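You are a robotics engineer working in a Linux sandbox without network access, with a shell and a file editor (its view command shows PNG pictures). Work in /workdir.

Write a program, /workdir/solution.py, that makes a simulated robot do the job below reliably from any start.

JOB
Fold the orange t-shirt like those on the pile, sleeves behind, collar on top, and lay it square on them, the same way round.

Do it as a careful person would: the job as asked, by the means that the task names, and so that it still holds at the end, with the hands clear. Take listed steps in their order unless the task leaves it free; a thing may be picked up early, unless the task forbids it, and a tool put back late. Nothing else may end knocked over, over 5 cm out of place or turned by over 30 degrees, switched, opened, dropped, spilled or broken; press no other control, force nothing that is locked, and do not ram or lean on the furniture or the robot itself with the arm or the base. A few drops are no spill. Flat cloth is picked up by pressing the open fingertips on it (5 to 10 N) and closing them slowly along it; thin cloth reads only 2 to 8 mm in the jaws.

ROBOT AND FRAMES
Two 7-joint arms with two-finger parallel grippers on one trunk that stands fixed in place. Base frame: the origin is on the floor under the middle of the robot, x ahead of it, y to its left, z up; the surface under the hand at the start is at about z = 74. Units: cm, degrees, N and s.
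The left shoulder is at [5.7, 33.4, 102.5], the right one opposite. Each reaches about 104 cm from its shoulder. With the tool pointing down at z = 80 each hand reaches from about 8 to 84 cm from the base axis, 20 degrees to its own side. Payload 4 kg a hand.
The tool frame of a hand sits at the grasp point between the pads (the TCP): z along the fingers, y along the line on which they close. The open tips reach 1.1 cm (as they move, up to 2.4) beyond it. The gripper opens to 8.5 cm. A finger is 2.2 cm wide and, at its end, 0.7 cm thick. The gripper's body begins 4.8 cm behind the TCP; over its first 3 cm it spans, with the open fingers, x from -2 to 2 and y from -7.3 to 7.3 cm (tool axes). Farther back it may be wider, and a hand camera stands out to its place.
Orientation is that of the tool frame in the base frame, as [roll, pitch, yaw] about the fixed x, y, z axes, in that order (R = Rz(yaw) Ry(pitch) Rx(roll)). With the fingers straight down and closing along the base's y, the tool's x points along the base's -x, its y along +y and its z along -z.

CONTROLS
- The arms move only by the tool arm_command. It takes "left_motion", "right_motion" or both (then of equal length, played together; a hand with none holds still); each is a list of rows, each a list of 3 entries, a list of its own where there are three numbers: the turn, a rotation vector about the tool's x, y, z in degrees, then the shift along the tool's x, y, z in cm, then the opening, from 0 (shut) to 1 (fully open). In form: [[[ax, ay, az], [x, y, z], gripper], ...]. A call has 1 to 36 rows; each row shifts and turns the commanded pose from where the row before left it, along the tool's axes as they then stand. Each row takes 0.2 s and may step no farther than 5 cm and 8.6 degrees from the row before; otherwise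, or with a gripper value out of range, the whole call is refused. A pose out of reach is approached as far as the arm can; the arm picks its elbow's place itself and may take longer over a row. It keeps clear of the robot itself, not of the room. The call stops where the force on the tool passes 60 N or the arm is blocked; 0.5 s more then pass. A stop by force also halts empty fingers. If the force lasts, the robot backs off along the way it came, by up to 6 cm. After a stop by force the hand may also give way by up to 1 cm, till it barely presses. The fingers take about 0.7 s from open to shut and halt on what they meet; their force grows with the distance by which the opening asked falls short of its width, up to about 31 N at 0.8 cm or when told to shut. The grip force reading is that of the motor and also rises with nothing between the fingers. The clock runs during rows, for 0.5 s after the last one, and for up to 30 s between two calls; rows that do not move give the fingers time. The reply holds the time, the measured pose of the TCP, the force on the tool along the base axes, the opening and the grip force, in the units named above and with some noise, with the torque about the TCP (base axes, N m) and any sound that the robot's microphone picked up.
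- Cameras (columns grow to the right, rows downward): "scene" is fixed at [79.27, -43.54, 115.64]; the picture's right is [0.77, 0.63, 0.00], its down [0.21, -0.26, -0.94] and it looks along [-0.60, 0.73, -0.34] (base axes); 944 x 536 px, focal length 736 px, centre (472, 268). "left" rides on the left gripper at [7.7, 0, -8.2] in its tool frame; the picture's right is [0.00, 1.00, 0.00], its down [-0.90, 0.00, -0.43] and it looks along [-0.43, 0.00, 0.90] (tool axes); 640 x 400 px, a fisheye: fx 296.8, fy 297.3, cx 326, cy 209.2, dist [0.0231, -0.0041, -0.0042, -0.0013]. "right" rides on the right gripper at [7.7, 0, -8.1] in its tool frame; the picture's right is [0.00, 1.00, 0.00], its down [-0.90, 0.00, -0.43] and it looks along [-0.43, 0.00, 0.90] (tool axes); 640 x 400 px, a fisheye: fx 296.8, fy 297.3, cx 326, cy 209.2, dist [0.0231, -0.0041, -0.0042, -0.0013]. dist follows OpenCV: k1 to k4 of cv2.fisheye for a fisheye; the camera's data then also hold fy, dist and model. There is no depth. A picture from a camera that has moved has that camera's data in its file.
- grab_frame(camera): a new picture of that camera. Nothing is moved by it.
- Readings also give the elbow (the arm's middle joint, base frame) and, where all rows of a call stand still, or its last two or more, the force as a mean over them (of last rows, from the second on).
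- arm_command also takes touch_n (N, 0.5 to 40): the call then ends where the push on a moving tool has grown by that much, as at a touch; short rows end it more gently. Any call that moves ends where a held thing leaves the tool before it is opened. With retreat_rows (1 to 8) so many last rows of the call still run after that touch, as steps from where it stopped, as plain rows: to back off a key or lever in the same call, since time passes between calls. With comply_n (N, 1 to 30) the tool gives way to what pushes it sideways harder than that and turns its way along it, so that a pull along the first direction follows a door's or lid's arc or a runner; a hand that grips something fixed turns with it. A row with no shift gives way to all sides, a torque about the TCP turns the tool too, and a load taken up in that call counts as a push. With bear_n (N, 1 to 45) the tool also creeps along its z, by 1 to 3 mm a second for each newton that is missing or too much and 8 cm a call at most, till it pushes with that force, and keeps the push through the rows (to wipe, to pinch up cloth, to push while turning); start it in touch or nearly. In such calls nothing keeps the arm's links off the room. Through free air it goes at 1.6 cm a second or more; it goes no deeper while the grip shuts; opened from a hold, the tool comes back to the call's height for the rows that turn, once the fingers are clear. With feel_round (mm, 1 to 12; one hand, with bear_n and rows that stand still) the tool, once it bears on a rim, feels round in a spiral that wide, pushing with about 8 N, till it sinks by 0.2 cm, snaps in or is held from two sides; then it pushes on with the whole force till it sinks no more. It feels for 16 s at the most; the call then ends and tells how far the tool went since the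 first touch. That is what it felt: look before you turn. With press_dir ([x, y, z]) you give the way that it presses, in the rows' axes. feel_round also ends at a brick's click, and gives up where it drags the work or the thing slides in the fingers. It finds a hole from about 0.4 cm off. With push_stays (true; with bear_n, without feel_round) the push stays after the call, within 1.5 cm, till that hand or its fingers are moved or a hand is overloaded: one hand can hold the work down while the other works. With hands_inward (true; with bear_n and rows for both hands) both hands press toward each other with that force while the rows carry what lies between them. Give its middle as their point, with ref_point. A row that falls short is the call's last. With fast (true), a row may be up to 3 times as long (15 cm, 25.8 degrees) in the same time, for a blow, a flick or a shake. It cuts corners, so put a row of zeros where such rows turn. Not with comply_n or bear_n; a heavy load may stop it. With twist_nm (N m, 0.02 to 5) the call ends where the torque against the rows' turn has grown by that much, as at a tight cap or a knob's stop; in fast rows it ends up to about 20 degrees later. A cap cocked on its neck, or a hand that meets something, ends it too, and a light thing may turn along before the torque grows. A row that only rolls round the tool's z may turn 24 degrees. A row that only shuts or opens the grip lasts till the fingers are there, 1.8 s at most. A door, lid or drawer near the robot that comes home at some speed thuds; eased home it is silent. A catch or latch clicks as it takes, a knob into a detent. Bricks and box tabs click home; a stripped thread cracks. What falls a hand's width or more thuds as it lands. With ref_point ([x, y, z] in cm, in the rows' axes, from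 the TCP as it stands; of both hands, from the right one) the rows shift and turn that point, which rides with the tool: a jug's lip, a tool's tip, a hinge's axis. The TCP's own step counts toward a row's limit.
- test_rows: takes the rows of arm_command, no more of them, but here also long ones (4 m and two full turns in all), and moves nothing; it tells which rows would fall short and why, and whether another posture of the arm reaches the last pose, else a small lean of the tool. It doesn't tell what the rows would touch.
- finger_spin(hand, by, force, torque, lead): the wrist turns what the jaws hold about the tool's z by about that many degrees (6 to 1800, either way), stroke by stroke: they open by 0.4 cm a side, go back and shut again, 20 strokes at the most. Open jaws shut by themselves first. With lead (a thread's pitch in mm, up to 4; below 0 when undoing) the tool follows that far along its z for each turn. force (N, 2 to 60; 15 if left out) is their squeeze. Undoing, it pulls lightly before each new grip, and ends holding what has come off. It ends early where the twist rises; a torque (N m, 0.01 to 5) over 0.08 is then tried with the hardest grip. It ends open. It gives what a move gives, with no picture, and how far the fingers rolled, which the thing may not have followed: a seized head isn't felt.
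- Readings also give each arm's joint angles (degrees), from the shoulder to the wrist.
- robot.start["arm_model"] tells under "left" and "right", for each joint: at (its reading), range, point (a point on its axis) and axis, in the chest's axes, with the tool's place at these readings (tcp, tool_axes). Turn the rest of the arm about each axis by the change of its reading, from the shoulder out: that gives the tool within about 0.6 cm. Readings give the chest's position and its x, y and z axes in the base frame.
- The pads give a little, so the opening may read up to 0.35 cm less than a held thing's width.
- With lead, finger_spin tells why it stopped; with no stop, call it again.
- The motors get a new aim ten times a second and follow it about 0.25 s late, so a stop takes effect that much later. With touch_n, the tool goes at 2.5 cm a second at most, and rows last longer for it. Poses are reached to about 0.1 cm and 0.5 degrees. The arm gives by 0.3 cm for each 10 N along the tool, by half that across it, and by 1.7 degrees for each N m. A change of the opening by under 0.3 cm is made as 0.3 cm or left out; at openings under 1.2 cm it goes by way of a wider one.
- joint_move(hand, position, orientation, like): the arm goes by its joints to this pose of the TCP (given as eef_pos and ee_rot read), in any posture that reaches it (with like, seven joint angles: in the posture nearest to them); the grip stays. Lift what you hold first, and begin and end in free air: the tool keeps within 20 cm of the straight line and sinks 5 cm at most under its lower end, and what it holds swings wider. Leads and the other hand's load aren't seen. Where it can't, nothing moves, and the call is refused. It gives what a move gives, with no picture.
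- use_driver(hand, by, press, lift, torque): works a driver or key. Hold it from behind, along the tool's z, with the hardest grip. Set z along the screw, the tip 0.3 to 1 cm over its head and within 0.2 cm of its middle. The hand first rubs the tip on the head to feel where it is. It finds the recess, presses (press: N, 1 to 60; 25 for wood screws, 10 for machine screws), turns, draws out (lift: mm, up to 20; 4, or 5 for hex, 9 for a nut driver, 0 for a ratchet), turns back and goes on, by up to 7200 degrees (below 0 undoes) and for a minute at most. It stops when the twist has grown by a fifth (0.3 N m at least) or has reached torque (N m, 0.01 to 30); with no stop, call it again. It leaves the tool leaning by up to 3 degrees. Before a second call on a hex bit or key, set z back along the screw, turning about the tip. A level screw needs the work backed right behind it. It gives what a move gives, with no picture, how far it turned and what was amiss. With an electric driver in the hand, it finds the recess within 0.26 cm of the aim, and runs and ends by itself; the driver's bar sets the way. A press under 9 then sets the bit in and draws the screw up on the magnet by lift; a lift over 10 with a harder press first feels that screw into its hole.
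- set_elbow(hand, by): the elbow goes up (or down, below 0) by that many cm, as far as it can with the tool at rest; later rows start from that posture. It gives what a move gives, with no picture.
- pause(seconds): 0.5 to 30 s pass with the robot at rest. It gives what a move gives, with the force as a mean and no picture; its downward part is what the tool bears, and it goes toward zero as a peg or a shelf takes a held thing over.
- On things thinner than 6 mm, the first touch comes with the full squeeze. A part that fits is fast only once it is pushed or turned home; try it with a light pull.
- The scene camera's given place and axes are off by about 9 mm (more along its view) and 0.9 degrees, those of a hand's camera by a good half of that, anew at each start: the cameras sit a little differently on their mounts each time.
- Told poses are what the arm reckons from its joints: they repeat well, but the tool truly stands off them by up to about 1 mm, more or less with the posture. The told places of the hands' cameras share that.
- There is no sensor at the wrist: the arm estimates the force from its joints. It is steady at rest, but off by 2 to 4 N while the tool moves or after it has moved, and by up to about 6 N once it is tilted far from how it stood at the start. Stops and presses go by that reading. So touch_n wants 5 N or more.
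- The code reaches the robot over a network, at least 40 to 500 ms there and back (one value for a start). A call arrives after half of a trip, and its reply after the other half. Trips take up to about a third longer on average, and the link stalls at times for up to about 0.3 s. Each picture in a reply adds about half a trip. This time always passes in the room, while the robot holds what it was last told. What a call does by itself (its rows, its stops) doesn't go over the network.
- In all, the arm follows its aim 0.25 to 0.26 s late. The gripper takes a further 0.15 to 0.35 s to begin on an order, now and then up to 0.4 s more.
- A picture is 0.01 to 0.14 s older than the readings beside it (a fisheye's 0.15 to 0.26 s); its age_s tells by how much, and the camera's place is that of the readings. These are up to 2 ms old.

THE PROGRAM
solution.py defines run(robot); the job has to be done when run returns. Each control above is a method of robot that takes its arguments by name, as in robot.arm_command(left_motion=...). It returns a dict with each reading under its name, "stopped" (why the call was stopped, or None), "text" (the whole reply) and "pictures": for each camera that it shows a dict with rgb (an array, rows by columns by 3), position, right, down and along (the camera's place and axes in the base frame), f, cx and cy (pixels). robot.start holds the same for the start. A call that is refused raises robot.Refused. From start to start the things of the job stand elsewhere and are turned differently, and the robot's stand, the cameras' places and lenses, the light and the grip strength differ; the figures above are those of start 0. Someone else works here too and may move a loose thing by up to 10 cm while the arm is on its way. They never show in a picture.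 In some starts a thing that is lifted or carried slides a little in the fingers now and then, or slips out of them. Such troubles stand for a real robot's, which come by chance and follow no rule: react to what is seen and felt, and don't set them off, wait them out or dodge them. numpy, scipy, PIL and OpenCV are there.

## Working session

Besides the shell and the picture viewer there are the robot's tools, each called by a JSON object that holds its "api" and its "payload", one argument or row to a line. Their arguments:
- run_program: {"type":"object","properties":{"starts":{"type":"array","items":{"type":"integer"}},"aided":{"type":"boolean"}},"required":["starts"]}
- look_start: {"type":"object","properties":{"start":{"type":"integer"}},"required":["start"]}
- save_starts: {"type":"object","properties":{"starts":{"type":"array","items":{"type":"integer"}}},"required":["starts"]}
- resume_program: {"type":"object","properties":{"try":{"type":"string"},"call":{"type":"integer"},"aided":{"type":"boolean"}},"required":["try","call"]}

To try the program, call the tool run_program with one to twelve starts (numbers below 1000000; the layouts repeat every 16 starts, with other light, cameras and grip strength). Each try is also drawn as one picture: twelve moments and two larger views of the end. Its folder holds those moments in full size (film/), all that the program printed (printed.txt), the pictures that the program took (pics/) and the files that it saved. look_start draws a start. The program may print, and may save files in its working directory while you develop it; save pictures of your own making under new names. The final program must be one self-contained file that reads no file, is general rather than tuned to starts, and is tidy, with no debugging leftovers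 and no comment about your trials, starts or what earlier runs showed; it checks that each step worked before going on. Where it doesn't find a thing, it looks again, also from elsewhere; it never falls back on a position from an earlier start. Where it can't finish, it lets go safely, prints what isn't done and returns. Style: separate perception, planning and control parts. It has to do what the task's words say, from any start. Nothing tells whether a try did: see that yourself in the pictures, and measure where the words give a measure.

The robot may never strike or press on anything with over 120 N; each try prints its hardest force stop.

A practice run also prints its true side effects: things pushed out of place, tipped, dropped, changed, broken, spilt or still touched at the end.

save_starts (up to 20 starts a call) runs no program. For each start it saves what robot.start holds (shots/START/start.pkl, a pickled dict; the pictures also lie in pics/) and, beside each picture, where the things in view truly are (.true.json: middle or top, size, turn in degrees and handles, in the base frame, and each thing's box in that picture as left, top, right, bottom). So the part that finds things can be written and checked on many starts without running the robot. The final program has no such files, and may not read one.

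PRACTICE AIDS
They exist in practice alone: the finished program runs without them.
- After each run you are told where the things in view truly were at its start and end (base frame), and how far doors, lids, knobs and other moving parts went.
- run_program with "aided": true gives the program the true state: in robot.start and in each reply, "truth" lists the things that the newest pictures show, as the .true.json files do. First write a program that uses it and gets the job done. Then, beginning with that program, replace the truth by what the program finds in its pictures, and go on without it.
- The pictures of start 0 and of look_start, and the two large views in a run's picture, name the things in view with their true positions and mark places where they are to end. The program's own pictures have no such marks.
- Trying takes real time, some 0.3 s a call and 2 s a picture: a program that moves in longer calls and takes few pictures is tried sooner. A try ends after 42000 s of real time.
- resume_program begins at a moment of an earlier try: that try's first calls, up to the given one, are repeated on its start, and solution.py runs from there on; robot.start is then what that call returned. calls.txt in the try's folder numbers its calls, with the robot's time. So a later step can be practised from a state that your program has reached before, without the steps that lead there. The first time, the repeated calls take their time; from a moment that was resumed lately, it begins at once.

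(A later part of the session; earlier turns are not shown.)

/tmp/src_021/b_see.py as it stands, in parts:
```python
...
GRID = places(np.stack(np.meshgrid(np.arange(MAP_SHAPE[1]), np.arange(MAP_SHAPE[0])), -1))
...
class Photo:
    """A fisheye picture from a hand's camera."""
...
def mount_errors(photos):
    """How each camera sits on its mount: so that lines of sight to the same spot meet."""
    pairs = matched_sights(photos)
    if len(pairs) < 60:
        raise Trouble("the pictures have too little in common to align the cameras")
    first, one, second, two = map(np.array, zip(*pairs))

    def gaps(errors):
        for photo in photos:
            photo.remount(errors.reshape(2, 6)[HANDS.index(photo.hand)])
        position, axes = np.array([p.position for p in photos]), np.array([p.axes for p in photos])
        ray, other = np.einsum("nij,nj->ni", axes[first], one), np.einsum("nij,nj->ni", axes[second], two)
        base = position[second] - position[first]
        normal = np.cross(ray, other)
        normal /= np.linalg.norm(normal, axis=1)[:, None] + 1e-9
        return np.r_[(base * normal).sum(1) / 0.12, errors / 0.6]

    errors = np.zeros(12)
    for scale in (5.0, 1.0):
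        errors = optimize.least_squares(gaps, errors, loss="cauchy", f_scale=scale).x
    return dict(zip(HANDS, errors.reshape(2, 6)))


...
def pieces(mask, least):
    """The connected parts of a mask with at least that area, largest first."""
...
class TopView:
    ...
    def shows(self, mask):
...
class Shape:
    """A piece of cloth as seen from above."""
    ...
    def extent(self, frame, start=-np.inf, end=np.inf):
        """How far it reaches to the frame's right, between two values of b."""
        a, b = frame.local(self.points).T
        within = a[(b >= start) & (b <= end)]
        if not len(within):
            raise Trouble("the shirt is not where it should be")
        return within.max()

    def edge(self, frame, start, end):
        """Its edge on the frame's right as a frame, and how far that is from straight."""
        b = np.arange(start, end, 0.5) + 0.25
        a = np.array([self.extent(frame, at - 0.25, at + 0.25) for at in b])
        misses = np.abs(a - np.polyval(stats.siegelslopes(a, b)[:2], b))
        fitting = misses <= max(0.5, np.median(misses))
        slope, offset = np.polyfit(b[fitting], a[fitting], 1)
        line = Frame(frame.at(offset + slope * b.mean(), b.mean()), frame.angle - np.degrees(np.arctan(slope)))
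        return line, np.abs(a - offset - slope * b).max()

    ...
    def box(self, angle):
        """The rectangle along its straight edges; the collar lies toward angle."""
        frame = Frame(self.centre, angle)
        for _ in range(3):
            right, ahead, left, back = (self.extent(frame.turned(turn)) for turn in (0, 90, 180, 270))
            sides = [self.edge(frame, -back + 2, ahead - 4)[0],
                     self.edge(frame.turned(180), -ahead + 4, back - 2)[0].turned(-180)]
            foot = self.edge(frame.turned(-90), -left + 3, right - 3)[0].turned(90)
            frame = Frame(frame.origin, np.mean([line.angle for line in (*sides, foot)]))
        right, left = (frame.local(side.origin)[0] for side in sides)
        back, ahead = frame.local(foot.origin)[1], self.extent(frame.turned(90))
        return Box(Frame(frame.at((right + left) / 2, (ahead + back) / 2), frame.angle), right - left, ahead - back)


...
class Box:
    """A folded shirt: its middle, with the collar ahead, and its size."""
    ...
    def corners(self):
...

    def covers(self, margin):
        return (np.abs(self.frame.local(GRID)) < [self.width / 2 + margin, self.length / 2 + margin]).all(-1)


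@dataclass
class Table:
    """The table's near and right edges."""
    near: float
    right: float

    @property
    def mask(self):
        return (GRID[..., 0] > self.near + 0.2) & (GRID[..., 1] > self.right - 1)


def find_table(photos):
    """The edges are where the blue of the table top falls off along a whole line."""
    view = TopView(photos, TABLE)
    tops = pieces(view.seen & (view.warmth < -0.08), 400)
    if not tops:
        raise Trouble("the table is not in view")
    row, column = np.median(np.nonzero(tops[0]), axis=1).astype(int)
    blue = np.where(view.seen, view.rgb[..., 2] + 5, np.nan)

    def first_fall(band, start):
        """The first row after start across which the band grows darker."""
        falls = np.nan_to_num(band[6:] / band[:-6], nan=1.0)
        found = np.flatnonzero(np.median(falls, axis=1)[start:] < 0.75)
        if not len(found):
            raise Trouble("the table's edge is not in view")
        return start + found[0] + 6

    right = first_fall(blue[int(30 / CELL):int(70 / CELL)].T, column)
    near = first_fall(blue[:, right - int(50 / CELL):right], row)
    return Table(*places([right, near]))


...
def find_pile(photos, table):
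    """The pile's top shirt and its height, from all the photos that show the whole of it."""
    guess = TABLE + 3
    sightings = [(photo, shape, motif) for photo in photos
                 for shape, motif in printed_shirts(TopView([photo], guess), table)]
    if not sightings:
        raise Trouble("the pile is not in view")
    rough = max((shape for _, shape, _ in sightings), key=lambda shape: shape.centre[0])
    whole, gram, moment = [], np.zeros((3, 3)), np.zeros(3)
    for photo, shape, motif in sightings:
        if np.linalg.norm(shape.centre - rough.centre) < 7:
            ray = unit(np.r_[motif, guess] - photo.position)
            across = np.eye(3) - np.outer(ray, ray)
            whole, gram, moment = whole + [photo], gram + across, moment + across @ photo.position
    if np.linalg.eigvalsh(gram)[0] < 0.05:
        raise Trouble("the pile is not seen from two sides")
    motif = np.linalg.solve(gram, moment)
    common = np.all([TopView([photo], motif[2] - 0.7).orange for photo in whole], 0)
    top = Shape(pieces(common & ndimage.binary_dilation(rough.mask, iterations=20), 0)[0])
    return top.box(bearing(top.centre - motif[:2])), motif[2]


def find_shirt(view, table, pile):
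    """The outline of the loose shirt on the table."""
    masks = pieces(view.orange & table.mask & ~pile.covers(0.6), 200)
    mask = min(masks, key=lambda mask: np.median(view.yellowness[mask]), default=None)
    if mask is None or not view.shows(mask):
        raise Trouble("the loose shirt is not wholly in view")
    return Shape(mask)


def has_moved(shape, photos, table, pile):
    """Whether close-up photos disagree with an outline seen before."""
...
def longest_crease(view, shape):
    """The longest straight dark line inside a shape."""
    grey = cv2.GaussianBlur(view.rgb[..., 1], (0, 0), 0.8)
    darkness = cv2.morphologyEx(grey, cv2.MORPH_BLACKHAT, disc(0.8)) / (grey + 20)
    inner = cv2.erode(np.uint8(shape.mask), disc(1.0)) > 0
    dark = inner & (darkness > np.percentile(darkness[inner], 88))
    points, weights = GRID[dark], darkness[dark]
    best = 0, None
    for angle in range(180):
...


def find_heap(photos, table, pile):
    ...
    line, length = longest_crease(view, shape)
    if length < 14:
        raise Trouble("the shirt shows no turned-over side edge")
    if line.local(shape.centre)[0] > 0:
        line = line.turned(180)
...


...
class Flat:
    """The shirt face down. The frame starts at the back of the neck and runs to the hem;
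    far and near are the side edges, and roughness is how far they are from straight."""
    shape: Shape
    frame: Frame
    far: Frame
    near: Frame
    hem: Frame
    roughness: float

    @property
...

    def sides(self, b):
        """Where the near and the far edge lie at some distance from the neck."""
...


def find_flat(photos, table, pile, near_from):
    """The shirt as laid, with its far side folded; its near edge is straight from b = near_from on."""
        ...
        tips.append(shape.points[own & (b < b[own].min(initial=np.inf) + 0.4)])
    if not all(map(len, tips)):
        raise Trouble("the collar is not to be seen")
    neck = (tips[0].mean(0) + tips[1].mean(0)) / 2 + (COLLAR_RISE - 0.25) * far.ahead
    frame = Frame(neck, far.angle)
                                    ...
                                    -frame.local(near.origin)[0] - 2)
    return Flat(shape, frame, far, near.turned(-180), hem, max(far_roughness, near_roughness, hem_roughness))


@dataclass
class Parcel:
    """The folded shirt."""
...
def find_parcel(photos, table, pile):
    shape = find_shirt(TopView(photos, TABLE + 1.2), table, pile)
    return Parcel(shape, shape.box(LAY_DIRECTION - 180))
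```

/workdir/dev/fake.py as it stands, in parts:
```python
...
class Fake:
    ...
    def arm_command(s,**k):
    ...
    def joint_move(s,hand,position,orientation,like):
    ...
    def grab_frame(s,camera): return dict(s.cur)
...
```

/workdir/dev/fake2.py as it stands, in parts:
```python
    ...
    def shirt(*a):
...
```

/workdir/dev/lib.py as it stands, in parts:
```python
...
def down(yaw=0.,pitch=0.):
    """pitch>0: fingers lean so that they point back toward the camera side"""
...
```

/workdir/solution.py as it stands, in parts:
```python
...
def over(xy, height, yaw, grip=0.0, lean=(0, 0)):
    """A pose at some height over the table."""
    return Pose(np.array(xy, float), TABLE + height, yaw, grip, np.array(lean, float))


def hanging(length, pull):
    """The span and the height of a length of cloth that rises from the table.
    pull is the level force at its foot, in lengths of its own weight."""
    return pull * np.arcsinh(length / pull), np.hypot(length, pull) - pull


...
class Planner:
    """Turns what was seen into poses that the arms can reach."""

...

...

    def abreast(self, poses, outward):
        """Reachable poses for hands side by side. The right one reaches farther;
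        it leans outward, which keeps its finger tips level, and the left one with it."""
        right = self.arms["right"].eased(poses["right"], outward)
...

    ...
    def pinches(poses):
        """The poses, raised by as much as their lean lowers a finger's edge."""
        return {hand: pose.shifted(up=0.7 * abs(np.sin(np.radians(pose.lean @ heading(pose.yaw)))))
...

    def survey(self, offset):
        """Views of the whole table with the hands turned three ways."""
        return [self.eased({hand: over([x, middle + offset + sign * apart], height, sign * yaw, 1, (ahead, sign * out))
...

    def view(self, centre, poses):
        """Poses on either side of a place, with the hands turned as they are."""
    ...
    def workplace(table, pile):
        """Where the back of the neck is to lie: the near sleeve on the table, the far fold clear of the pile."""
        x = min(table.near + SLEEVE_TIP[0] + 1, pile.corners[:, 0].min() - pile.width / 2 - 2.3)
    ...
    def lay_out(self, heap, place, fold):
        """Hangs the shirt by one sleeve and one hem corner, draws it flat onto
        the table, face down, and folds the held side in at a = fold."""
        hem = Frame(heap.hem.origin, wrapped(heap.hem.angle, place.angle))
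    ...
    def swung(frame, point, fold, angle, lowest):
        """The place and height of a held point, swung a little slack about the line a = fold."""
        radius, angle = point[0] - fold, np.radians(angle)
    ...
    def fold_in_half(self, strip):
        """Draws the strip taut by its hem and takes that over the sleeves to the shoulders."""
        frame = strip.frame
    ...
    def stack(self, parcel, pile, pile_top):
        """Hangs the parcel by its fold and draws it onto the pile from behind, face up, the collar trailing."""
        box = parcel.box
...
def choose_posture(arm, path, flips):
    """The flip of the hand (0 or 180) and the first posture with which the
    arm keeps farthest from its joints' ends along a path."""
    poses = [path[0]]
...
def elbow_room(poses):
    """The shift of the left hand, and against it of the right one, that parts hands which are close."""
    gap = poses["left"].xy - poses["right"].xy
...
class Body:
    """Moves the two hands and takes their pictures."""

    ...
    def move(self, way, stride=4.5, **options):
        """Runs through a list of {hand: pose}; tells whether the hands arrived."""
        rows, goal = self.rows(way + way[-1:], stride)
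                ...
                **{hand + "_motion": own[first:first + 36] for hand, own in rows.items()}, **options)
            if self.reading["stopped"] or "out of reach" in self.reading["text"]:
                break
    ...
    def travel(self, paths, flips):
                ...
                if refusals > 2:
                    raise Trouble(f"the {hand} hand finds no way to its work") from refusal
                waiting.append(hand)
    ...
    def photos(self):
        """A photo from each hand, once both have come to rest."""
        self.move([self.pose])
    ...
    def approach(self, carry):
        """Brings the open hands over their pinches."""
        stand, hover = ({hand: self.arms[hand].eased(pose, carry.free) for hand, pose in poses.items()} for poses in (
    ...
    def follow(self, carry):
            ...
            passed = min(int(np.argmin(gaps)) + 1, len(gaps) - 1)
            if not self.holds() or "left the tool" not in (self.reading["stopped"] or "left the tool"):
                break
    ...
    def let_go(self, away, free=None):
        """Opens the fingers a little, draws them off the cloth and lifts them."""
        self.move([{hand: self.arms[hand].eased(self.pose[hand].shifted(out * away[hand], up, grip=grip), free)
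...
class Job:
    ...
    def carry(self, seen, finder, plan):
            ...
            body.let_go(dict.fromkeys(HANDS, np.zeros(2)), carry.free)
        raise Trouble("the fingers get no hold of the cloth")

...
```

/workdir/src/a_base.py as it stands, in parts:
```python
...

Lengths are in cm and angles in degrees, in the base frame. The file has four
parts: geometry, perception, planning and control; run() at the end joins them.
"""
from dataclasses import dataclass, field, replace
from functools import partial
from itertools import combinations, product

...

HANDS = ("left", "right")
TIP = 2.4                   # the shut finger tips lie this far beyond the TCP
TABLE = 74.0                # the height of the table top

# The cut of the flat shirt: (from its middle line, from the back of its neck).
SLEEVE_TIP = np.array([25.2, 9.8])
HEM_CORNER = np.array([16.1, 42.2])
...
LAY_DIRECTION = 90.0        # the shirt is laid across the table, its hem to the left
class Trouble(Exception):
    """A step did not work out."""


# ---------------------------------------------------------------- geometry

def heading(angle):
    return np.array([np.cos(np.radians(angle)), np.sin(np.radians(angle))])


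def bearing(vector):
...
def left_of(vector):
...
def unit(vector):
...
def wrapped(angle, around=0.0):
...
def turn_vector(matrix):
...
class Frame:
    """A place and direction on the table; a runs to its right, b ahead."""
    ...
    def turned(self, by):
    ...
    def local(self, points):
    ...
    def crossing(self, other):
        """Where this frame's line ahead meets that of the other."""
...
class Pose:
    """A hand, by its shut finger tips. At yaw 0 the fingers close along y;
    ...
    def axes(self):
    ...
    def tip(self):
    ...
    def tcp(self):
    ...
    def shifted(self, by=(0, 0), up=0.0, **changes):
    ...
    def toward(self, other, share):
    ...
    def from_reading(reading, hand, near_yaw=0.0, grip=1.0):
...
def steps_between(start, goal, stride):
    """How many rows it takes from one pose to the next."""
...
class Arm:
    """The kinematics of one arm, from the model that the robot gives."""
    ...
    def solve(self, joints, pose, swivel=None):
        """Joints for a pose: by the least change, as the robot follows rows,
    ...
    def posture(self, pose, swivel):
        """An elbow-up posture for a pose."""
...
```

```bash
cd /workdir && rm -rf /tmp/src_024 && cp -r src /tmp/src_024 && python3 - <<'E'
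import re
def sub(f,a,b):
    t=open(f).read(); assert t.count(a)==1,(f,a,t.count(a)); open(f,'w').write(t.replace(a,b))
A='src/a_base.py'; B='src/b_see.py'
sub(A,'''Lengths are in cm and angles in degrees, in the base frame. The file has four
parts: geometry, perception, planning and control; run() at the end joins them.
''','''Both hands carry the cloth four times: they lay the shirt face down with one side
folded in, fold the other side in, fold the hem up to the shoulders, and turn the
parcel over onto the pile.

Lengths are in cm and angles in degrees, in the base frame. The file has four
parts: geometry, perception, planning and control; run() at the end joins them.
''')
sub(A,"from functools import partial\n","")
sub(A,'''HANDS = ("left", "right")
''','''HANDS = ("left", "right")
SIGN = {"left": 1, "right": -1}
''')
sub(A,'''TABLE = 74.0                # the height of the table top
''','''TABLE = 74.0                # the height of the table top
EMPTY = 0.1                 # shut jaws that read less than this hold nothing
TOLERANCE = 2.5             # how far a folded shirt may be off the pile's size and edges
''')
sub(A,'''    """A step did not work out."""

''','''    """A step did not work out."""


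def require(condition, otherwise):
    if not condition:
        raise Trouble(otherwise)

''')
sub(B,'''    if len(pairs) < 60:
        raise Trouble("the pictures have too little in common to align the cameras")
''','''    require(len(pairs) >= 60, "the pictures have too little in common to align the cameras")
''')
sub(B,'''    """How each camera sits on its mount: so that lines of sight to the same spot meet."""
''','''    """How each camera sits on its mount, so that lines of sight to the same spot meet.
    The photos are corrected accordingly."""
''')
sub(B,'''f_scale=scale).x
    return''','''f_scale=scale).x
    gaps(errors)
    return''')
sub(B,'''        if not len(within):
            raise Trouble("the shirt is not where it should be")
''','''        require(len(within), "the shirt's outline is not as it should be")
''')
sub(B,'''        b = np.arange(start, end, 0.5) + 0.25
''','''        require(end - start > 3, "the shirt's outline lacks a straight edge")
        b = np.arange(start, end, 0.5) + 0.25
''')
sub(B,'''        return Box(Frame(frame.at((right + left) / 2, (ahead + back) / 2), frame.angle), right - left, ahead - back)
''','''        middle = frame.at((right + left) / 2, (ahead + back) / 2)
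        return Box(Frame(middle, frame.angle), right - left, ahead - back)
''')
sub(B,'''    def covers(self, margin):
        return (np.abs(self.frame.local(GRID)) < [self.width / 2 + margin, self.length / 2 + margin]).all(-1)

''','''    def covers(self, margin):
        return (np.abs(self.frame.local(GRID)) < [self.width / 2 + margin, self.length / 2 + margin]).all(-1)


@dataclass
class Pile(Box):
    """The pile's top shirt, and the height of its print."""
    top: float

    def lies_square_on(self, below):
        misses = below.frame.local(self.corners) - below.frame.local(below.corners)
        return self.top > below.top + 1 and np.abs(misses).max() < TOLERANCE

''')
sub(B,'''    if not tops:
        raise Trouble("the table is not in view")
''','''    require(tops, "the table is not in view")
''')
sub(B,'''        if not len(found):
            raise Trouble("the table's edge is not in view")
''','''        require(len(found), "the table's edge is not in view")
''')
sub(B,'''    """The pile's top shirt and its height, from all the photos that show the whole of it."""
''','''    """The pile, from all the photos that show the whole of it; the lines of sight to its print give its height."""
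''')
sub(B,'''    if not sightings:
        raise Trouble("the pile is not in view")
''','''    require(sightings, "the pile is not in view")
''')
sub(B,'''    if np.linalg.eigvalsh(gram)[0] < 0.05:
        raise Trouble("the pile is not seen from two sides")
''','''    require(np.linalg.eigvalsh(gram)[0] > 0.05, "the pile is not seen from two sides")
''')
sub(B,'''    top = Shape(pieces(common & ndimage.binary_dilation(rough.mask, iterations=20), 0)[0])
    return top.box(bearing(top.centre - motif[:2])), motif[2]
''','''    tops = pieces(common & ndimage.binary_dilation(rough.mask, iterations=20), 150)
    require(tops, "the views of the pile disagree")
    top = Shape(tops[0])
    box = top.box(bearing(top.centre - motif[:2]))
    return Pile(box.frame, box.width, box.length, motif[2])
''')
sub(B,'''    if mask is None or not view.shows(mask):
        raise Trouble("the loose shirt is not wholly in view")
''','''    require(mask is not None and view.shows(mask), "the loose shirt is not wholly in view")
''')
sub(B,'''    if length < 14:
        raise Trouble("the shirt shows no turned-over side edge")
''','''    require(length >= 14, "the shirt shows no turned-over side edge")
''')
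sub(B,'''    """The longest straight dark line inside a shape."""''','''    """The longest straight dark line inside a shape, and its length."""''')
sub(B,'''    """The shirt face down. The frame starts at the back of the neck and runs to the hem;
    far and near are the side edges, and roughness is how far they are from straight."""
    shape: Shape
    frame: Frame
    far: Frame
    near: Frame
    hem: Frame
    roughness: float
''','''    """The shirt face down. The frame starts at the back of the neck and runs to the hem;
    far and near are the side edges."""
    shape: Shape
    frame: Frame
    far: Frame
    near: Frame
    hem: Frame
''')
sub(B,'''    if not all(map(len, tips)):
        raise Trouble("the collar is not to be seen")
''','''    require(all(map(len, tips)), "the collar is not to be seen")
''')
sub(B,'''    return Flat(shape, frame, far, near.turned(-180), hem, max(far_roughness, near_roughness, hem_roughness))

''','''    flat = Flat(shape, frame, far, near.turned(-180), hem)
    require(max(far_roughness, near_roughness, hem_roughness) < 5 and abs(flat.length - HEM_CORNER[1]) < 5,
            "the shirt does not lie flat")
    return flat


def find_sheet(photos, table, pile):
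    """The shirt with one side folded in."""
    sheet = find_flat(photos, table, pile, near_from=22)
    near, far = sheet.sides(30)
    require(abs(near + HEM_CORNER[0]) < 4, "the shirt is not spread to its width")
    require(abs(far - pile.width / 2) < TOLERANCE + 1, "the first side is not folded in to the pile's width")
    return sheet


def find_strip(photos, table, pile):
    """The shirt with both sides folded in."""
    strip = find_flat(photos, table, pile, near_from=5)
    near, far = strip.sides(20)
    require(abs(far - near - pile.width) < TOLERANCE + 1, "the sides are not folded in to the pile's width")
    return strip

''')
sub(B,'''    return Parcel(shape, shape.box(LAY_DIRECTION - 180))''','''    box = shape.box(LAY_DIRECTION - 180)
    require(max(abs(box.width - pile.width), abs(box.length - pile.length)) < TOLERANCE + 2,
            "the shirt is not folded to the pile's size")
    return Parcel(shape, box)''')
E
cat > src/c_plan.py <<'E'


# ---------------------------------------------------------------- planning

def over(xy, height, yaw, grip=0.0, lean=(0, 0)):
    """A pose at some height over the table."""
    return Pose(np.array(xy, float), TABLE + height, yaw, grip, np.array(lean, float))


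def hanging(length, pull):
    """The span and the height of a length of cloth that rises from the table.
    pull is the level force at its foot, in lengths of its own weight."""
    return pull * np.arcsinh(length / pull), np.hypot(length, pull) - pull


def swung(frame, point, fold, angle, lowest):
    """The place and height of a held point, swung a little slack about the line a = fold."""
    radius = point[0] - fold
    across, up = radius * heading(angle)
    return frame.at(fold + across * (1 if angle <= 90 else 0.85), point[1]), max(lowest, 0.9 * abs(up))


def pinches(poses):
    """The poses, raised by as much as their lean lowers a finger's edge."""
    return {hand: pose.shifted(up=0.7 * abs(np.sin(np.radians(pose.lean @ heading(pose.yaw)))))
            for hand, pose in poses.items()}


def fold_width(pile):
    """How far apart the side folds are to be; the pile's rounded edges lie outside its top."""
    return pile.width + 1.0


def workplace(table, pile):
    """Where the back of the neck is to lie: the near sleeve on the table, the far fold clear of the pile."""
    x = min(table.near + SLEEVE_TIP[0] + 1, pile.corners[:, 0].min() - pile.width / 2 - 2.3)
    return Frame(np.array([x, max(table.right + 3, -20)]), LAY_DIRECTION)


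@dataclass
class Carry:
    """Cloth is pinched by both hands, carried and let go."""
    grips: dict                 # {hand: pose}, with the fingers open on the cloth
    way: list                   # [{hand: pose}]
    away: np.ndarray            # how the opening fingers draw off
    stride: float = 3.5         # the longest row
    thickness: float = EMPTY    # the least that the jaws read with all the layers in them
    flips: tuple = (0, 180)     # the turns of the hands that will do as well
    free: np.ndarray = None     # the direction in which the hands may lean


class Planner:
    """Turns what was seen into poses that the arms can reach."""

    def __init__(self, arms):
        self.arms = arms

    def eased(self, poses, free=None):
        return {hand: self.arms[hand].eased(pose, free) for hand, pose in poses.items()}

    def abreast(self, poses, outward):
        """Reachable poses for hands side by side. The right one reaches farther;
        it leans outward, which keeps its finger tips level, and the left one with it."""
        right = self.arms["right"].eased(poses["right"], outward)
        left = poses["left"]
        left = replace(left, lean=left.lean + outward * ((right.lean - poses["right"].lean) @ outward))
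        return {"left": self.arms["left"].eased(left, left_of(outward)), "right": right}

    def survey(self, offset):
        """Views of the whole table with the hands turned three ways."""
        return [self.eased({hand: over([x, y + offset + sign * apart], height, sign * yaw, 1, (ahead, sign * out))
                            for hand, sign in SIGN.items()})
                for x, y, apart, height, yaw, ahead, out in
                ((38, 0, 20, 30, 90, 0, -18), (55, -6, 12, 32, 180, 22, 0), (40, -3, 16, 33, 270, 0, 0))]

    def shirt_views(self, centre, now):
        """Views from either side of a place, with the hands turned as they are now."""
        return [self.eased({hand: over(centre + [x, y + 15 * sign], 33, now[hand].yaw, 1)
                            for hand, sign in SIGN.items()})
                for x, y in ((0, 0), (-7, -6), (3, 8))]

    def pile_views(self, pile, now):
        """Views of the pile with the cameras ahead of the hands."""
        return [self.eased({hand: over(pile.frame.origin + [x, y + 13 * sign], height,
                                       wrapped(180 * sign, now[hand].yaw), 1, (22, 0))
                            for hand, sign in SIGN.items()})
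                for x, y, height in ((-14, 0, 27), (-18, 6, 32), (-18, -6, 32))]

    def lay_out(self, heap, table, pile):
        """Hangs the shirt by one sleeve and one hem corner, draws it flat onto
        the table, face down, and folds the held side in."""
        place = workplace(table, pile)
        hem = Frame(heap.hem.origin, wrapped(heap.hem.angle, place.angle))
        sleeve = Frame(heap.sleeve, hem.angle + 16)
        grips = {"left": over(hem.at(-1.7, -3.25), 1.1, hem.angle, 0.4),
                 "right": over(sleeve.at(-0.3, 0.5), 0.1, sleeve.angle + 92, 0.4)}
        held = {"left": HEM_CORNER - [1.2, 2.2], "right": SLEEVE_TIP - [1.4, 0]}
        taut = {"left": np.zeros(2), "right": -0.2 * place.ahead}
        slant = 9.7  # the shirt is drawn square to the line between the held points
        draw, free_sleeve = place.turned(slant).right, place.at(-SLEEVE_TIP[0], SLEEVE_TIP[1])

        def drawn(laid, lift=0.0):
            """The hands when so much of the shirt lies on the table; till the sleeve
            is down they keep back, and then they drag it straight."""
            poses = {}
            for hand, point in held.items():
                aloft = (place.at(*point) - free_sleeve) @ draw - laid
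                span, height = hanging(aloft, max(0.45 * laid, 1e-3))
                behind = np.interp(laid, [0, 9, 12, 25], [3, 10.5, 10.5, 0])
                poses[hand] = over(place.at(*point) + taut[hand] + draw * (span - aloft - behind),
                                   height + lift, place.angle + slant * (1 - laid / 30))
            return self.eased(poses)

        def folded(angle):
            return self.eased({hand: over(*swung(place, point, fold_width(pile) / 2, angle, 1.3), place.angle)
                               .shifted(taut[hand] * (1 - angle / 180)) for hand, point in held.items()})

        raised = {"left": grips["left"].shifted(up=7, grip=0), "right": grips["right"].shifted(up=5, grip=0)}
        hung = drawn(0, lift=2)
        halfway = self.eased({hand: raised[hand].toward(hung[hand], 0.5).shifted([3, 0], 4) for hand in HANDS})
        way = [raised, halfway, hung]
        way += [drawn(laid) for laid in (0, 1, 2, 4, 6, 9, 12, 16, 20, 25)]
        way += [folded(angle) for angle in (60, 90, 120, 150, 180)]
        return Carry(grips, way, -place.right)

    def fold_side(self, sheet, table, pile):
        """Folds the near side in by its sleeve and its hem corner, a little
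        farther at the hem, which will then be hidden under the chest."""
        frame, half = sheet.frame, fold_width(pile) / 2
        corner = frame.local(sheet.near.crossing(sheet.hem)) + [0.6, -2]
        sleeve = frame.local(sheet.shape.tip(frame.angle + 90)) + [0.6, 0.4]
        overhang = max(0, table.near + 1.7 - frame.at(*sleeve)[0])
        sleeve += overhang * np.array([1, 0.2])
        grips = self.eased({"left": over(frame.at(*corner), 0.1, frame.angle, 0.4),
                            "right": over(frame.at(*sleeve), 0.1, frame.angle, 0.4)}, frame.ahead)
        held = {"left": corner + [0.4, 0], "right": sleeve + [0.7, 0]}
        fold = -half + 0.5 * (sheet.sides(20)[1] - half)
        folds = {"left": fold + 1.2, "right": fold}
        way = [self.eased({hand: over(*swung(frame, point, folds[hand], angle, 1.6), frame.angle)
                           for hand, point in held.items()}, frame.ahead)
               for angle in (15, 45, 70, 90, 120, 150, 180)]
        return Carry(pinches(grips), way, frame.right, stride=3.0, free=frame.ahead)

    def fold_in_half(self, strip, table, pile):
        """Draws the strip taut by its hem and takes that over the sleeves to the shoulders."""
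        frame = strip.frame
        inset, end = 1.6, 6.0  # how far the pinches are from the hem, and at last from the neck
        near, far = strip.sides(strip.length - 2)
        apart = (far - near) / 2 - 1.8
        start, goal = {}, {}
        for hand, sign in SIGN.items():
            a = (near + far) / 2 - sign * apart
            start[hand] = np.array([a, strip.shape.extent(frame.turned(90), -a - 0.5, -a + 0.5) - inset])
        slant = np.clip(start["right"][1] - start["left"][1], -2, 2)
        for hand, sign in SIGN.items():
            goal[hand] = np.array([np.mean(strip.sides(4)) - sign * apart, end - 0.4 * sign * slant])
        span = strip.length - inset - end
        slack = np.clip(HEM_CORNER[1] + 0.2 - strip.length, 0, 3)

        def at(share, height, grip=0.0):
            return self.abreast({hand: over(frame.at(*(start[hand] * (1 - share) + share * goal[hand])), height,
                                            frame.angle + 90 + sign * 10 * (1 - share), grip,
                                            sign * (5 * frame.right - 8 * share * frame.ahead))
                                 for hand, sign in SIGN.items()}, frame.right)

        way = [at(-slack / span, 1.8)]
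        way += [at((1 - np.cos(angle)) / 2, max(2.8, 0.44 * span * np.sin(angle)))
                for angle in np.radians([35, 60, 90, 120, 150, 170, 180])]
        return Carry(pinches(at(0, 0.1, 0.58)), way, -frame.ahead, thickness=0.22, flips=(0,), free=frame.ahead)

    def stack(self, parcel, table, pile):
        """Hangs the parcel by its fold and draws it onto the pile from behind, face up, the collar trailing."""
        box, top = parcel.box, pile.top - TABLE
        fold = Frame(box.frame.at(0, -box.length / 2), wrapped(box.frame.angle + 180, LAY_DIRECTION))
        goal = Frame(pile.frame.at(0, 0.6 - box.length / 2), wrapped(pile.frame.angle))

        def at(frame, b, height, grip=0.0, lean=0.0):
            return {hand: over(frame.at(-sign * (box.width / 2 - 2.3), b), height, frame.angle + 90, grip,
                               8 * sign * frame.right + lean * frame.ahead) for hand, sign in SIGN.items()}

        def lifted(b, height, share):
            frame = Frame(fold.at(0, -b), fold.angle + share * (LAY_DIRECTION - 25 - fold.angle))
            return self.eased(at(frame, 0, height), fold.ahead)

        def draped(b, height):
            return self.eased(at(goal, b, top + height, lean=np.interp(height, [4, 18], [22, 9])), goal.ahead)

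        length = box.length
        way = [lifted(*point) for point in ((1, 3, 0), (3, 11, 0.15), (8, 19, 0.5), (13, length + top + 1, 1))]
        way += [draped(length + b, length + height) for b, height in ((-2, 1.5), (2.5, 1), (1, -1.5), (-3, -3.5))]
        way += [draped(*point) for point in ((length - 9, 14.5), (7, 9), (3.5, 4.5), (2.0, 2.2))]
        grips = self.eased(at(fold, -1.2, 0.15, 0.5), fold.ahead)
        return Carry(pinches(grips), way, -1.5 * goal.ahead, stride=2.8, thickness=0.35, flips=(0,), free=goal.ahead)
E
cat > src/d_control.py <<'E'


# ----------------------------------------------------------------- control

def choose_posture(arm, path, flips):
    """The flip of the hand (0 or 180) and the first posture with which the
    arm keeps farthest from its joints' ends along a path."""
    poses = [path[0]]
    for goal in path[1:]:
        start, count = poses[-1], (steps_between(poses[-1], goal, 5.0) + 1) // 2
        poses += [start.toward(goal, (k + 1) / count) for k in range(count)]
    best = None
    for flip, swivel in product(flips, (-10, -35, 15)):
        first = joints = arm.posture(poses[0].shifted(yaw=poses[0].yaw + flip), swivel)
        score = np.inf
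        for pose in poses:
            joints = arm.solve(joints, pose.shifted(yaw=pose.yaw + flip))
            score = min(score, arm.slack(joints) - 0.03 * abs(np.degrees(joints[2]) + 15))
        if best is None or score > best[0] + 0.5:
            best = score, flip, first
    return best[1:]


def elbow_room(poses):
    """The shift of the left hand, and against it of the right one, that parts hands which are close."""
    gap = poses["left"].xy - poses["right"].xy
    return unit(gap) * np.clip(25 - np.linalg.norm(gap), 0, 7)


class Body:
    """Moves the two hands and takes their pictures."""

    def __init__(self, robot):
        self.robot = robot
        self.reading = robot.start
        self.arms = {hand: Arm(robot.start, hand) for hand in HANDS}
        self.pose = {hand: Pose.from_reading(robot.start, hand) for hand in HANDS}
        self.flip = dict.fromkeys(HANDS, 0)
        self.mounts = dict.fromkeys(HANDS, np.zeros(6))

    def holds(self, thickness=EMPTY):
        return all(self.reading[hand + "_width"] > thickness for hand in HANDS)

    def barred(self):
        """Whether something other than slipping cloth stopped the last move."""
        return bool(self.reading["stopped"]) and "left the tool" not in self.reading["stopped"]

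    def measured(self, hand, like):
        pose = Pose.from_reading(self.reading, hand, like.yaw + self.flip[hand], like.grip)
        return pose.shifted(yaw=pose.yaw - self.flip[hand])

    def rows(self, way, stride):
        """Each hand's rows for a list of {hand: pose}."""
        rows = {hand: [] for hand in HANDS}
        for starts, goals in zip([self.pose] + way, way):
            count = max(steps_between(starts[hand], goals[hand], stride) for hand in HANDS)
            for hand in HANDS:
                poses = [starts[hand].toward(goals[hand], k / count) for k in range(count + 1)]
                poses = [pose.shifted(yaw=pose.yaw + self.flip[hand]) for pose in poses]
                rows[hand] += [[np.degrees(turn_vector(here.axes.T @ there.axes)).tolist(),
                                (here.axes.T @ (there.tcp - here.tcp)).tolist(),
                                float(np.clip(there.grip, 0, 1))] for here, there in zip(poses, poses[1:])]
        return rows

    def move(self, way, stride=4.5, **options):
        """Runs through a list of {hand: pose}; tells whether the hands arrived."""
        rows = self.rows(way + way[-1:], stride)
        for first in range(0, len(rows["left"]), 36):
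            self.reading = self.robot.arm_command(
                **{hand + "_motion": rows[hand][first:first + 36] for hand in HANDS}, **options)
            if self.reading["stopped"] or "out of reach" in self.reading["text"]:
                break
        self.pose, arrived = dict(way[-1]), True
        for hand, goal in way[-1].items():
            real = self.measured(hand, goal)
            if self.reading["stopped"] or np.linalg.norm(real.tip - goal.tip) > 1.0 or abs(real.yaw - goal.yaw) > 4:
                self.pose[hand], arrived = real, False
        return arrived

    def go(self, way, stride=4.5):
        require(self.move(way, stride), "the hands could not go their way")

    def go_round(self, goals):
        """Goes to the goals by a way on which the hands keep clear of each other."""
        middle = {hand: self.pose[hand].toward(goals[hand], 0.5) for hand in HANDS}
        room = max(elbow_room(self.pose), elbow_room(goals), key=np.linalg.norm)
        height = max(pose.z for pose in middle.values())
        self.go([{hand: self.arms[hand].eased(replace(middle[hand].shifted(sign * room), z=height))
                  for hand, sign in SIGN.items()}, goals])

    def prepare(self, way, flips):
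        """Brings the hands to the start of a way, in postures that suit the rest of it."""
        waiting, refusals = list(HANDS), 0
        while waiting:
            hand = waiting.pop(0)
            pose = way[0][hand]
            flip, joints = choose_posture(self.arms[hand], [poses[hand] for poses in way], flips)
            turn = Rotation.from_matrix(pose.shifted(yaw=pose.yaw + flip).axes)
            try:
                self.reading = self.robot.joint_move(
                    hand=hand, position=pose.tcp.tolist(), like=np.degrees(joints).tolist(),
                    orientation=turn.as_euler("xyz", degrees=True).tolist())
            except self.robot.Refused:
                refusals += 1
                require(refusals < 3, f"the {hand} hand finds no way to its work")
                waiting.append(hand)
                continue
            self.flip[hand] = flip
            self.pose[hand] = pose.shifted(grip=self.pose[hand].grip)
            if self.reading["stopped"]:
                self.pose[hand] = self.measured(hand, self.pose[hand])

    def photos(self):
        """A photo from each hand, once both have come to rest."""
        self.move([self.pose])
        return [Photo(hand, self.robot.grab_frame(camera=hand)["pictures"][hand], self.mounts[hand])
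                for hand in HANDS]

    def approach(self, carry):
        """Brings the open hands over their pinches."""
        stand, hover = {}, {}
        for hand, sign in SIGN.items():
            arm, now, grip = self.arms[hand], self.pose[hand], carry.grips[hand]
            stand[hand] = arm.eased(Pose(now.xy, now.z, grip.yaw, 1), carry.free)
            hover[hand] = arm.eased(grip.shifted(0.3 * sign * elbow_room(carry.grips), 13, grip=1), carry.free)
        self.prepare([stand, hover, carry.grips] + carry.way, carry.flips)
        self.go_round(hover)

    def pinch(self, grips, thickness):
        """Presses the open fingers on the cloth and shuts them; tells whether both hands hold enough of it."""
        self.go([{hand: pose.shifted(up=4) for hand, pose in grips.items()}] * 2)
        shut = {hand: pose.shifted(grip=0) for hand, pose in grips.items()}
        return self.move([grips, grips, shut], 2.0) and self.holds(thickness)

    def follow(self, carry):
        """Carries the cloth along its way; tells whether it arrived. Where the way is barred,
        or the cloth slips from a hand before it is nearly there, it is taken back."""
        way, passed = carry.way, 0
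        for _ in range(3):
            nearly_there = passed >= len(way) - 2
            if self.barred() or not (self.holds() or nearly_there):
                break
            if self.move(way[passed:], carry.stride):
                if self.holds() or nearly_there:
                    return True
                passed = len(way)
                break
            gaps = [sum(np.linalg.norm(poses[hand].tip - self.pose[hand].tip) for hand in HANDS) for poses in way]
            passed = min(int(np.argmin(gaps)) + 1, len(way) - 1)
        start = {hand: pose.shifted(up=1.5, grip=0) for hand, pose in carry.grips.items()}
        self.go(way[:max(passed - 1, 0)][::-1] + [start], carry.stride)
        return False

    def let_go(self, away=np.zeros(2), free=None):
        """Opens the fingers a little, draws them off the cloth and lifts them."""
        steps = ((0.75, 0, 0.22), (1.5, 0, 0.45), (1.9, 0.5, 0.45), (2.2, 1, 0.45), (2.5, 9, 0.45))
        self.move([{hand: self.arms[hand].eased(self.pose[hand].shifted(out * away, up, grip=grip), free)
                    for hand in HANDS} for out, up, grip in steps])

    def stand_down(self):
        """Lowers what the hands may still hold, lets go of it and lifts them clear."""
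        if any(pose.grip < 0.1 for pose in self.pose.values()):
            self.move([{hand: replace(pose, z=min(pose.z, TABLE + 4)) for hand, pose in self.pose.items()}],
                      2.0, touch_n=10)
        if any(pose.z < TABLE + 12 or pose.grip < 0.1 for pose in self.pose.values()):
            self.let_go()


class Job:
    """The steps of the job. Each ends with a look that checks it and gives the next one its start."""

    def __init__(self, robot):
        self.body = Body(robot)
        self.planner = Planner(self.body.arms)
        self.table = self.pile = self.shirt = None

    def look(self, finder, views, photos=()):
        """What the finder makes of the photos; as long as it fails, the next view is added to them."""
        photos, views = list(photos), list(views)
        while True:
            try:
                require(photos, "there is no picture yet")
                return finder(photos)
            except Trouble:
                if not views:
                    raise
            self.body.go_round(views.pop(0))
            photos += self.body.photos()

    def look_at_shirt(self, finder, centre, photos=()):
        self.shirt = self.look(lambda taken: finder(taken, self.table, self.pile),
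                               self.planner.shirt_views(centre, self.body.pose), photos)

    def look_at_pile(self):
        return self.look(lambda taken: find_pile(taken, self.table),
                         self.planner.pile_views(self.pile, self.body.pose))

    def reach(self, finder, plan):
        """Brings the hands over the shirt and gives the plan; looks anew where the shirt was moved meanwhile."""
        for looks_left in (2, 1, 0):
            carry = plan(self.shirt, self.table, self.pile)
            self.body.approach(carry)
            if not (looks_left and has_moved(self.shirt.shape, self.body.photos(), self.table, self.pile)):
                return carry
            self.look_at_shirt(finder, self.shirt.shape.centre)

    def carry(self, finder, plan):
        """Pinches the shirt and carries it as planned. After a miss it looks anew and presses a little harder."""
        for attempt in range(4):
            if attempt:
                self.body.let_go()
                self.look_at_shirt(finder, self.shirt.shape.centre)
            carry = self.reach(finder, plan)
            grips = {hand: pose.shifted(up=-0.1 * attempt) for hand, pose in carry.grips.items()}
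            if self.body.pinch(grips, carry.thickness if attempt < 2 else EMPTY) and self.body.follow(carry):
                self.body.let_go(carry.away, carry.free)
                return
        raise Trouble("the fingers get no hold of the cloth")

    def take_stock(self):
        """Aligns the cameras and finds the table, the pile and the shirt."""
        photos, offsets = [], [0, -9, 9]
        while self.pile is None:
            views = self.planner.survey(offsets.pop(0))
            self.body.prepare(views, (0,))
            for poses in views:
                self.body.go([poses])
                photos += self.body.photos()
            try:
                self.body.mounts = mount_errors(photos)
                self.table = find_table(photos)
                self.pile = find_pile(photos, self.table)
            except Trouble:
                if not offsets:
                    raise
        self.look_at_shirt(find_heap, workplace(self.table, self.pile).at(-8, 20), photos)

    def lay_flat(self):
        self.carry(find_heap, self.planner.lay_out)
        self.look_at_shirt(find_sheet, workplace(self.table, self.pile).at(0, 20))

    def fold_side(self):
        self.carry(find_sheet, self.planner.fold_side)
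        self.look_at_shirt(find_strip, self.shirt.frame.at(0, 20))

    def fold_in_half(self):
        self.carry(find_strip, self.planner.fold_in_half)
        self.pile = self.look_at_pile()
        self.look_at_shirt(find_parcel, self.shirt.frame.at(0, 12))

    def stack(self):
        self.carry(find_parcel, self.planner.stack)
        require(self.look_at_pile().lies_square_on(self.pile), "the shirt does not lie square on the pile")


def run(robot):
    job = Job(robot)
    steps = [("find the shirt and the pile", job.take_stock),
             ("lay the shirt flat and fold its first side in", job.lay_flat),
             ("fold its second side in", job.fold_side),
             ("fold it in half", job.fold_in_half),
             ("lay it square on the pile", job.stack)]
    for number, (_, step) in enumerate(steps):
        try:
            step()
        except (Trouble, ValueError, robot.Refused) as trouble:
            print(f"Stopped, as {trouble}. Not done: " + "; ".join(name for name, _ in steps[number:]) + ".")
            job.body.stand_down()
            return
    print("The shirt lies folded on the pile.")
E
awk 'length>120{print FILENAME": "FNR": "length}' src/*.py; cat src/[a-d]_*.py > /tmp/s.py; python3 -m pyflakes /tmp/s.py 2>&1 | head; grep -h "NOTE" runs/02[0-4]_*/log.txt | cut -c1-250 | sort | uniq | head -20; grep -h "left the tool" runs/*/log.txt | cut -c1-200 | head -5;  grep -l "left the tool" runs/*/log.txt
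```

```text
python3.13: No module named pyflakes
NOTE 51 arm_command 98.7 stopped in row 3 (right hand): the held thing left the tool; the commanded pose is now the measured one ['stopped in row 3 (right hand): the held thing left the tool; the comm
<run_path>.Trouble: stopped in row 3 (right hand): the held thing left the tool; the commanded pose is now the measured one
NOTE 51 arm_command 127.0 stopped in row 4 (right hand): the held thing left the tool; the commanded pose is now the measured one ['stopped in row 4 (right hand): the held thing left the tool; the com
<run_path>.Trouble: stopped in row 4 (right hand): the held thing left the tool; the commanded pose is now the measured one
runs/013_start11/log.txt
runs/015_start9/log.txt
```

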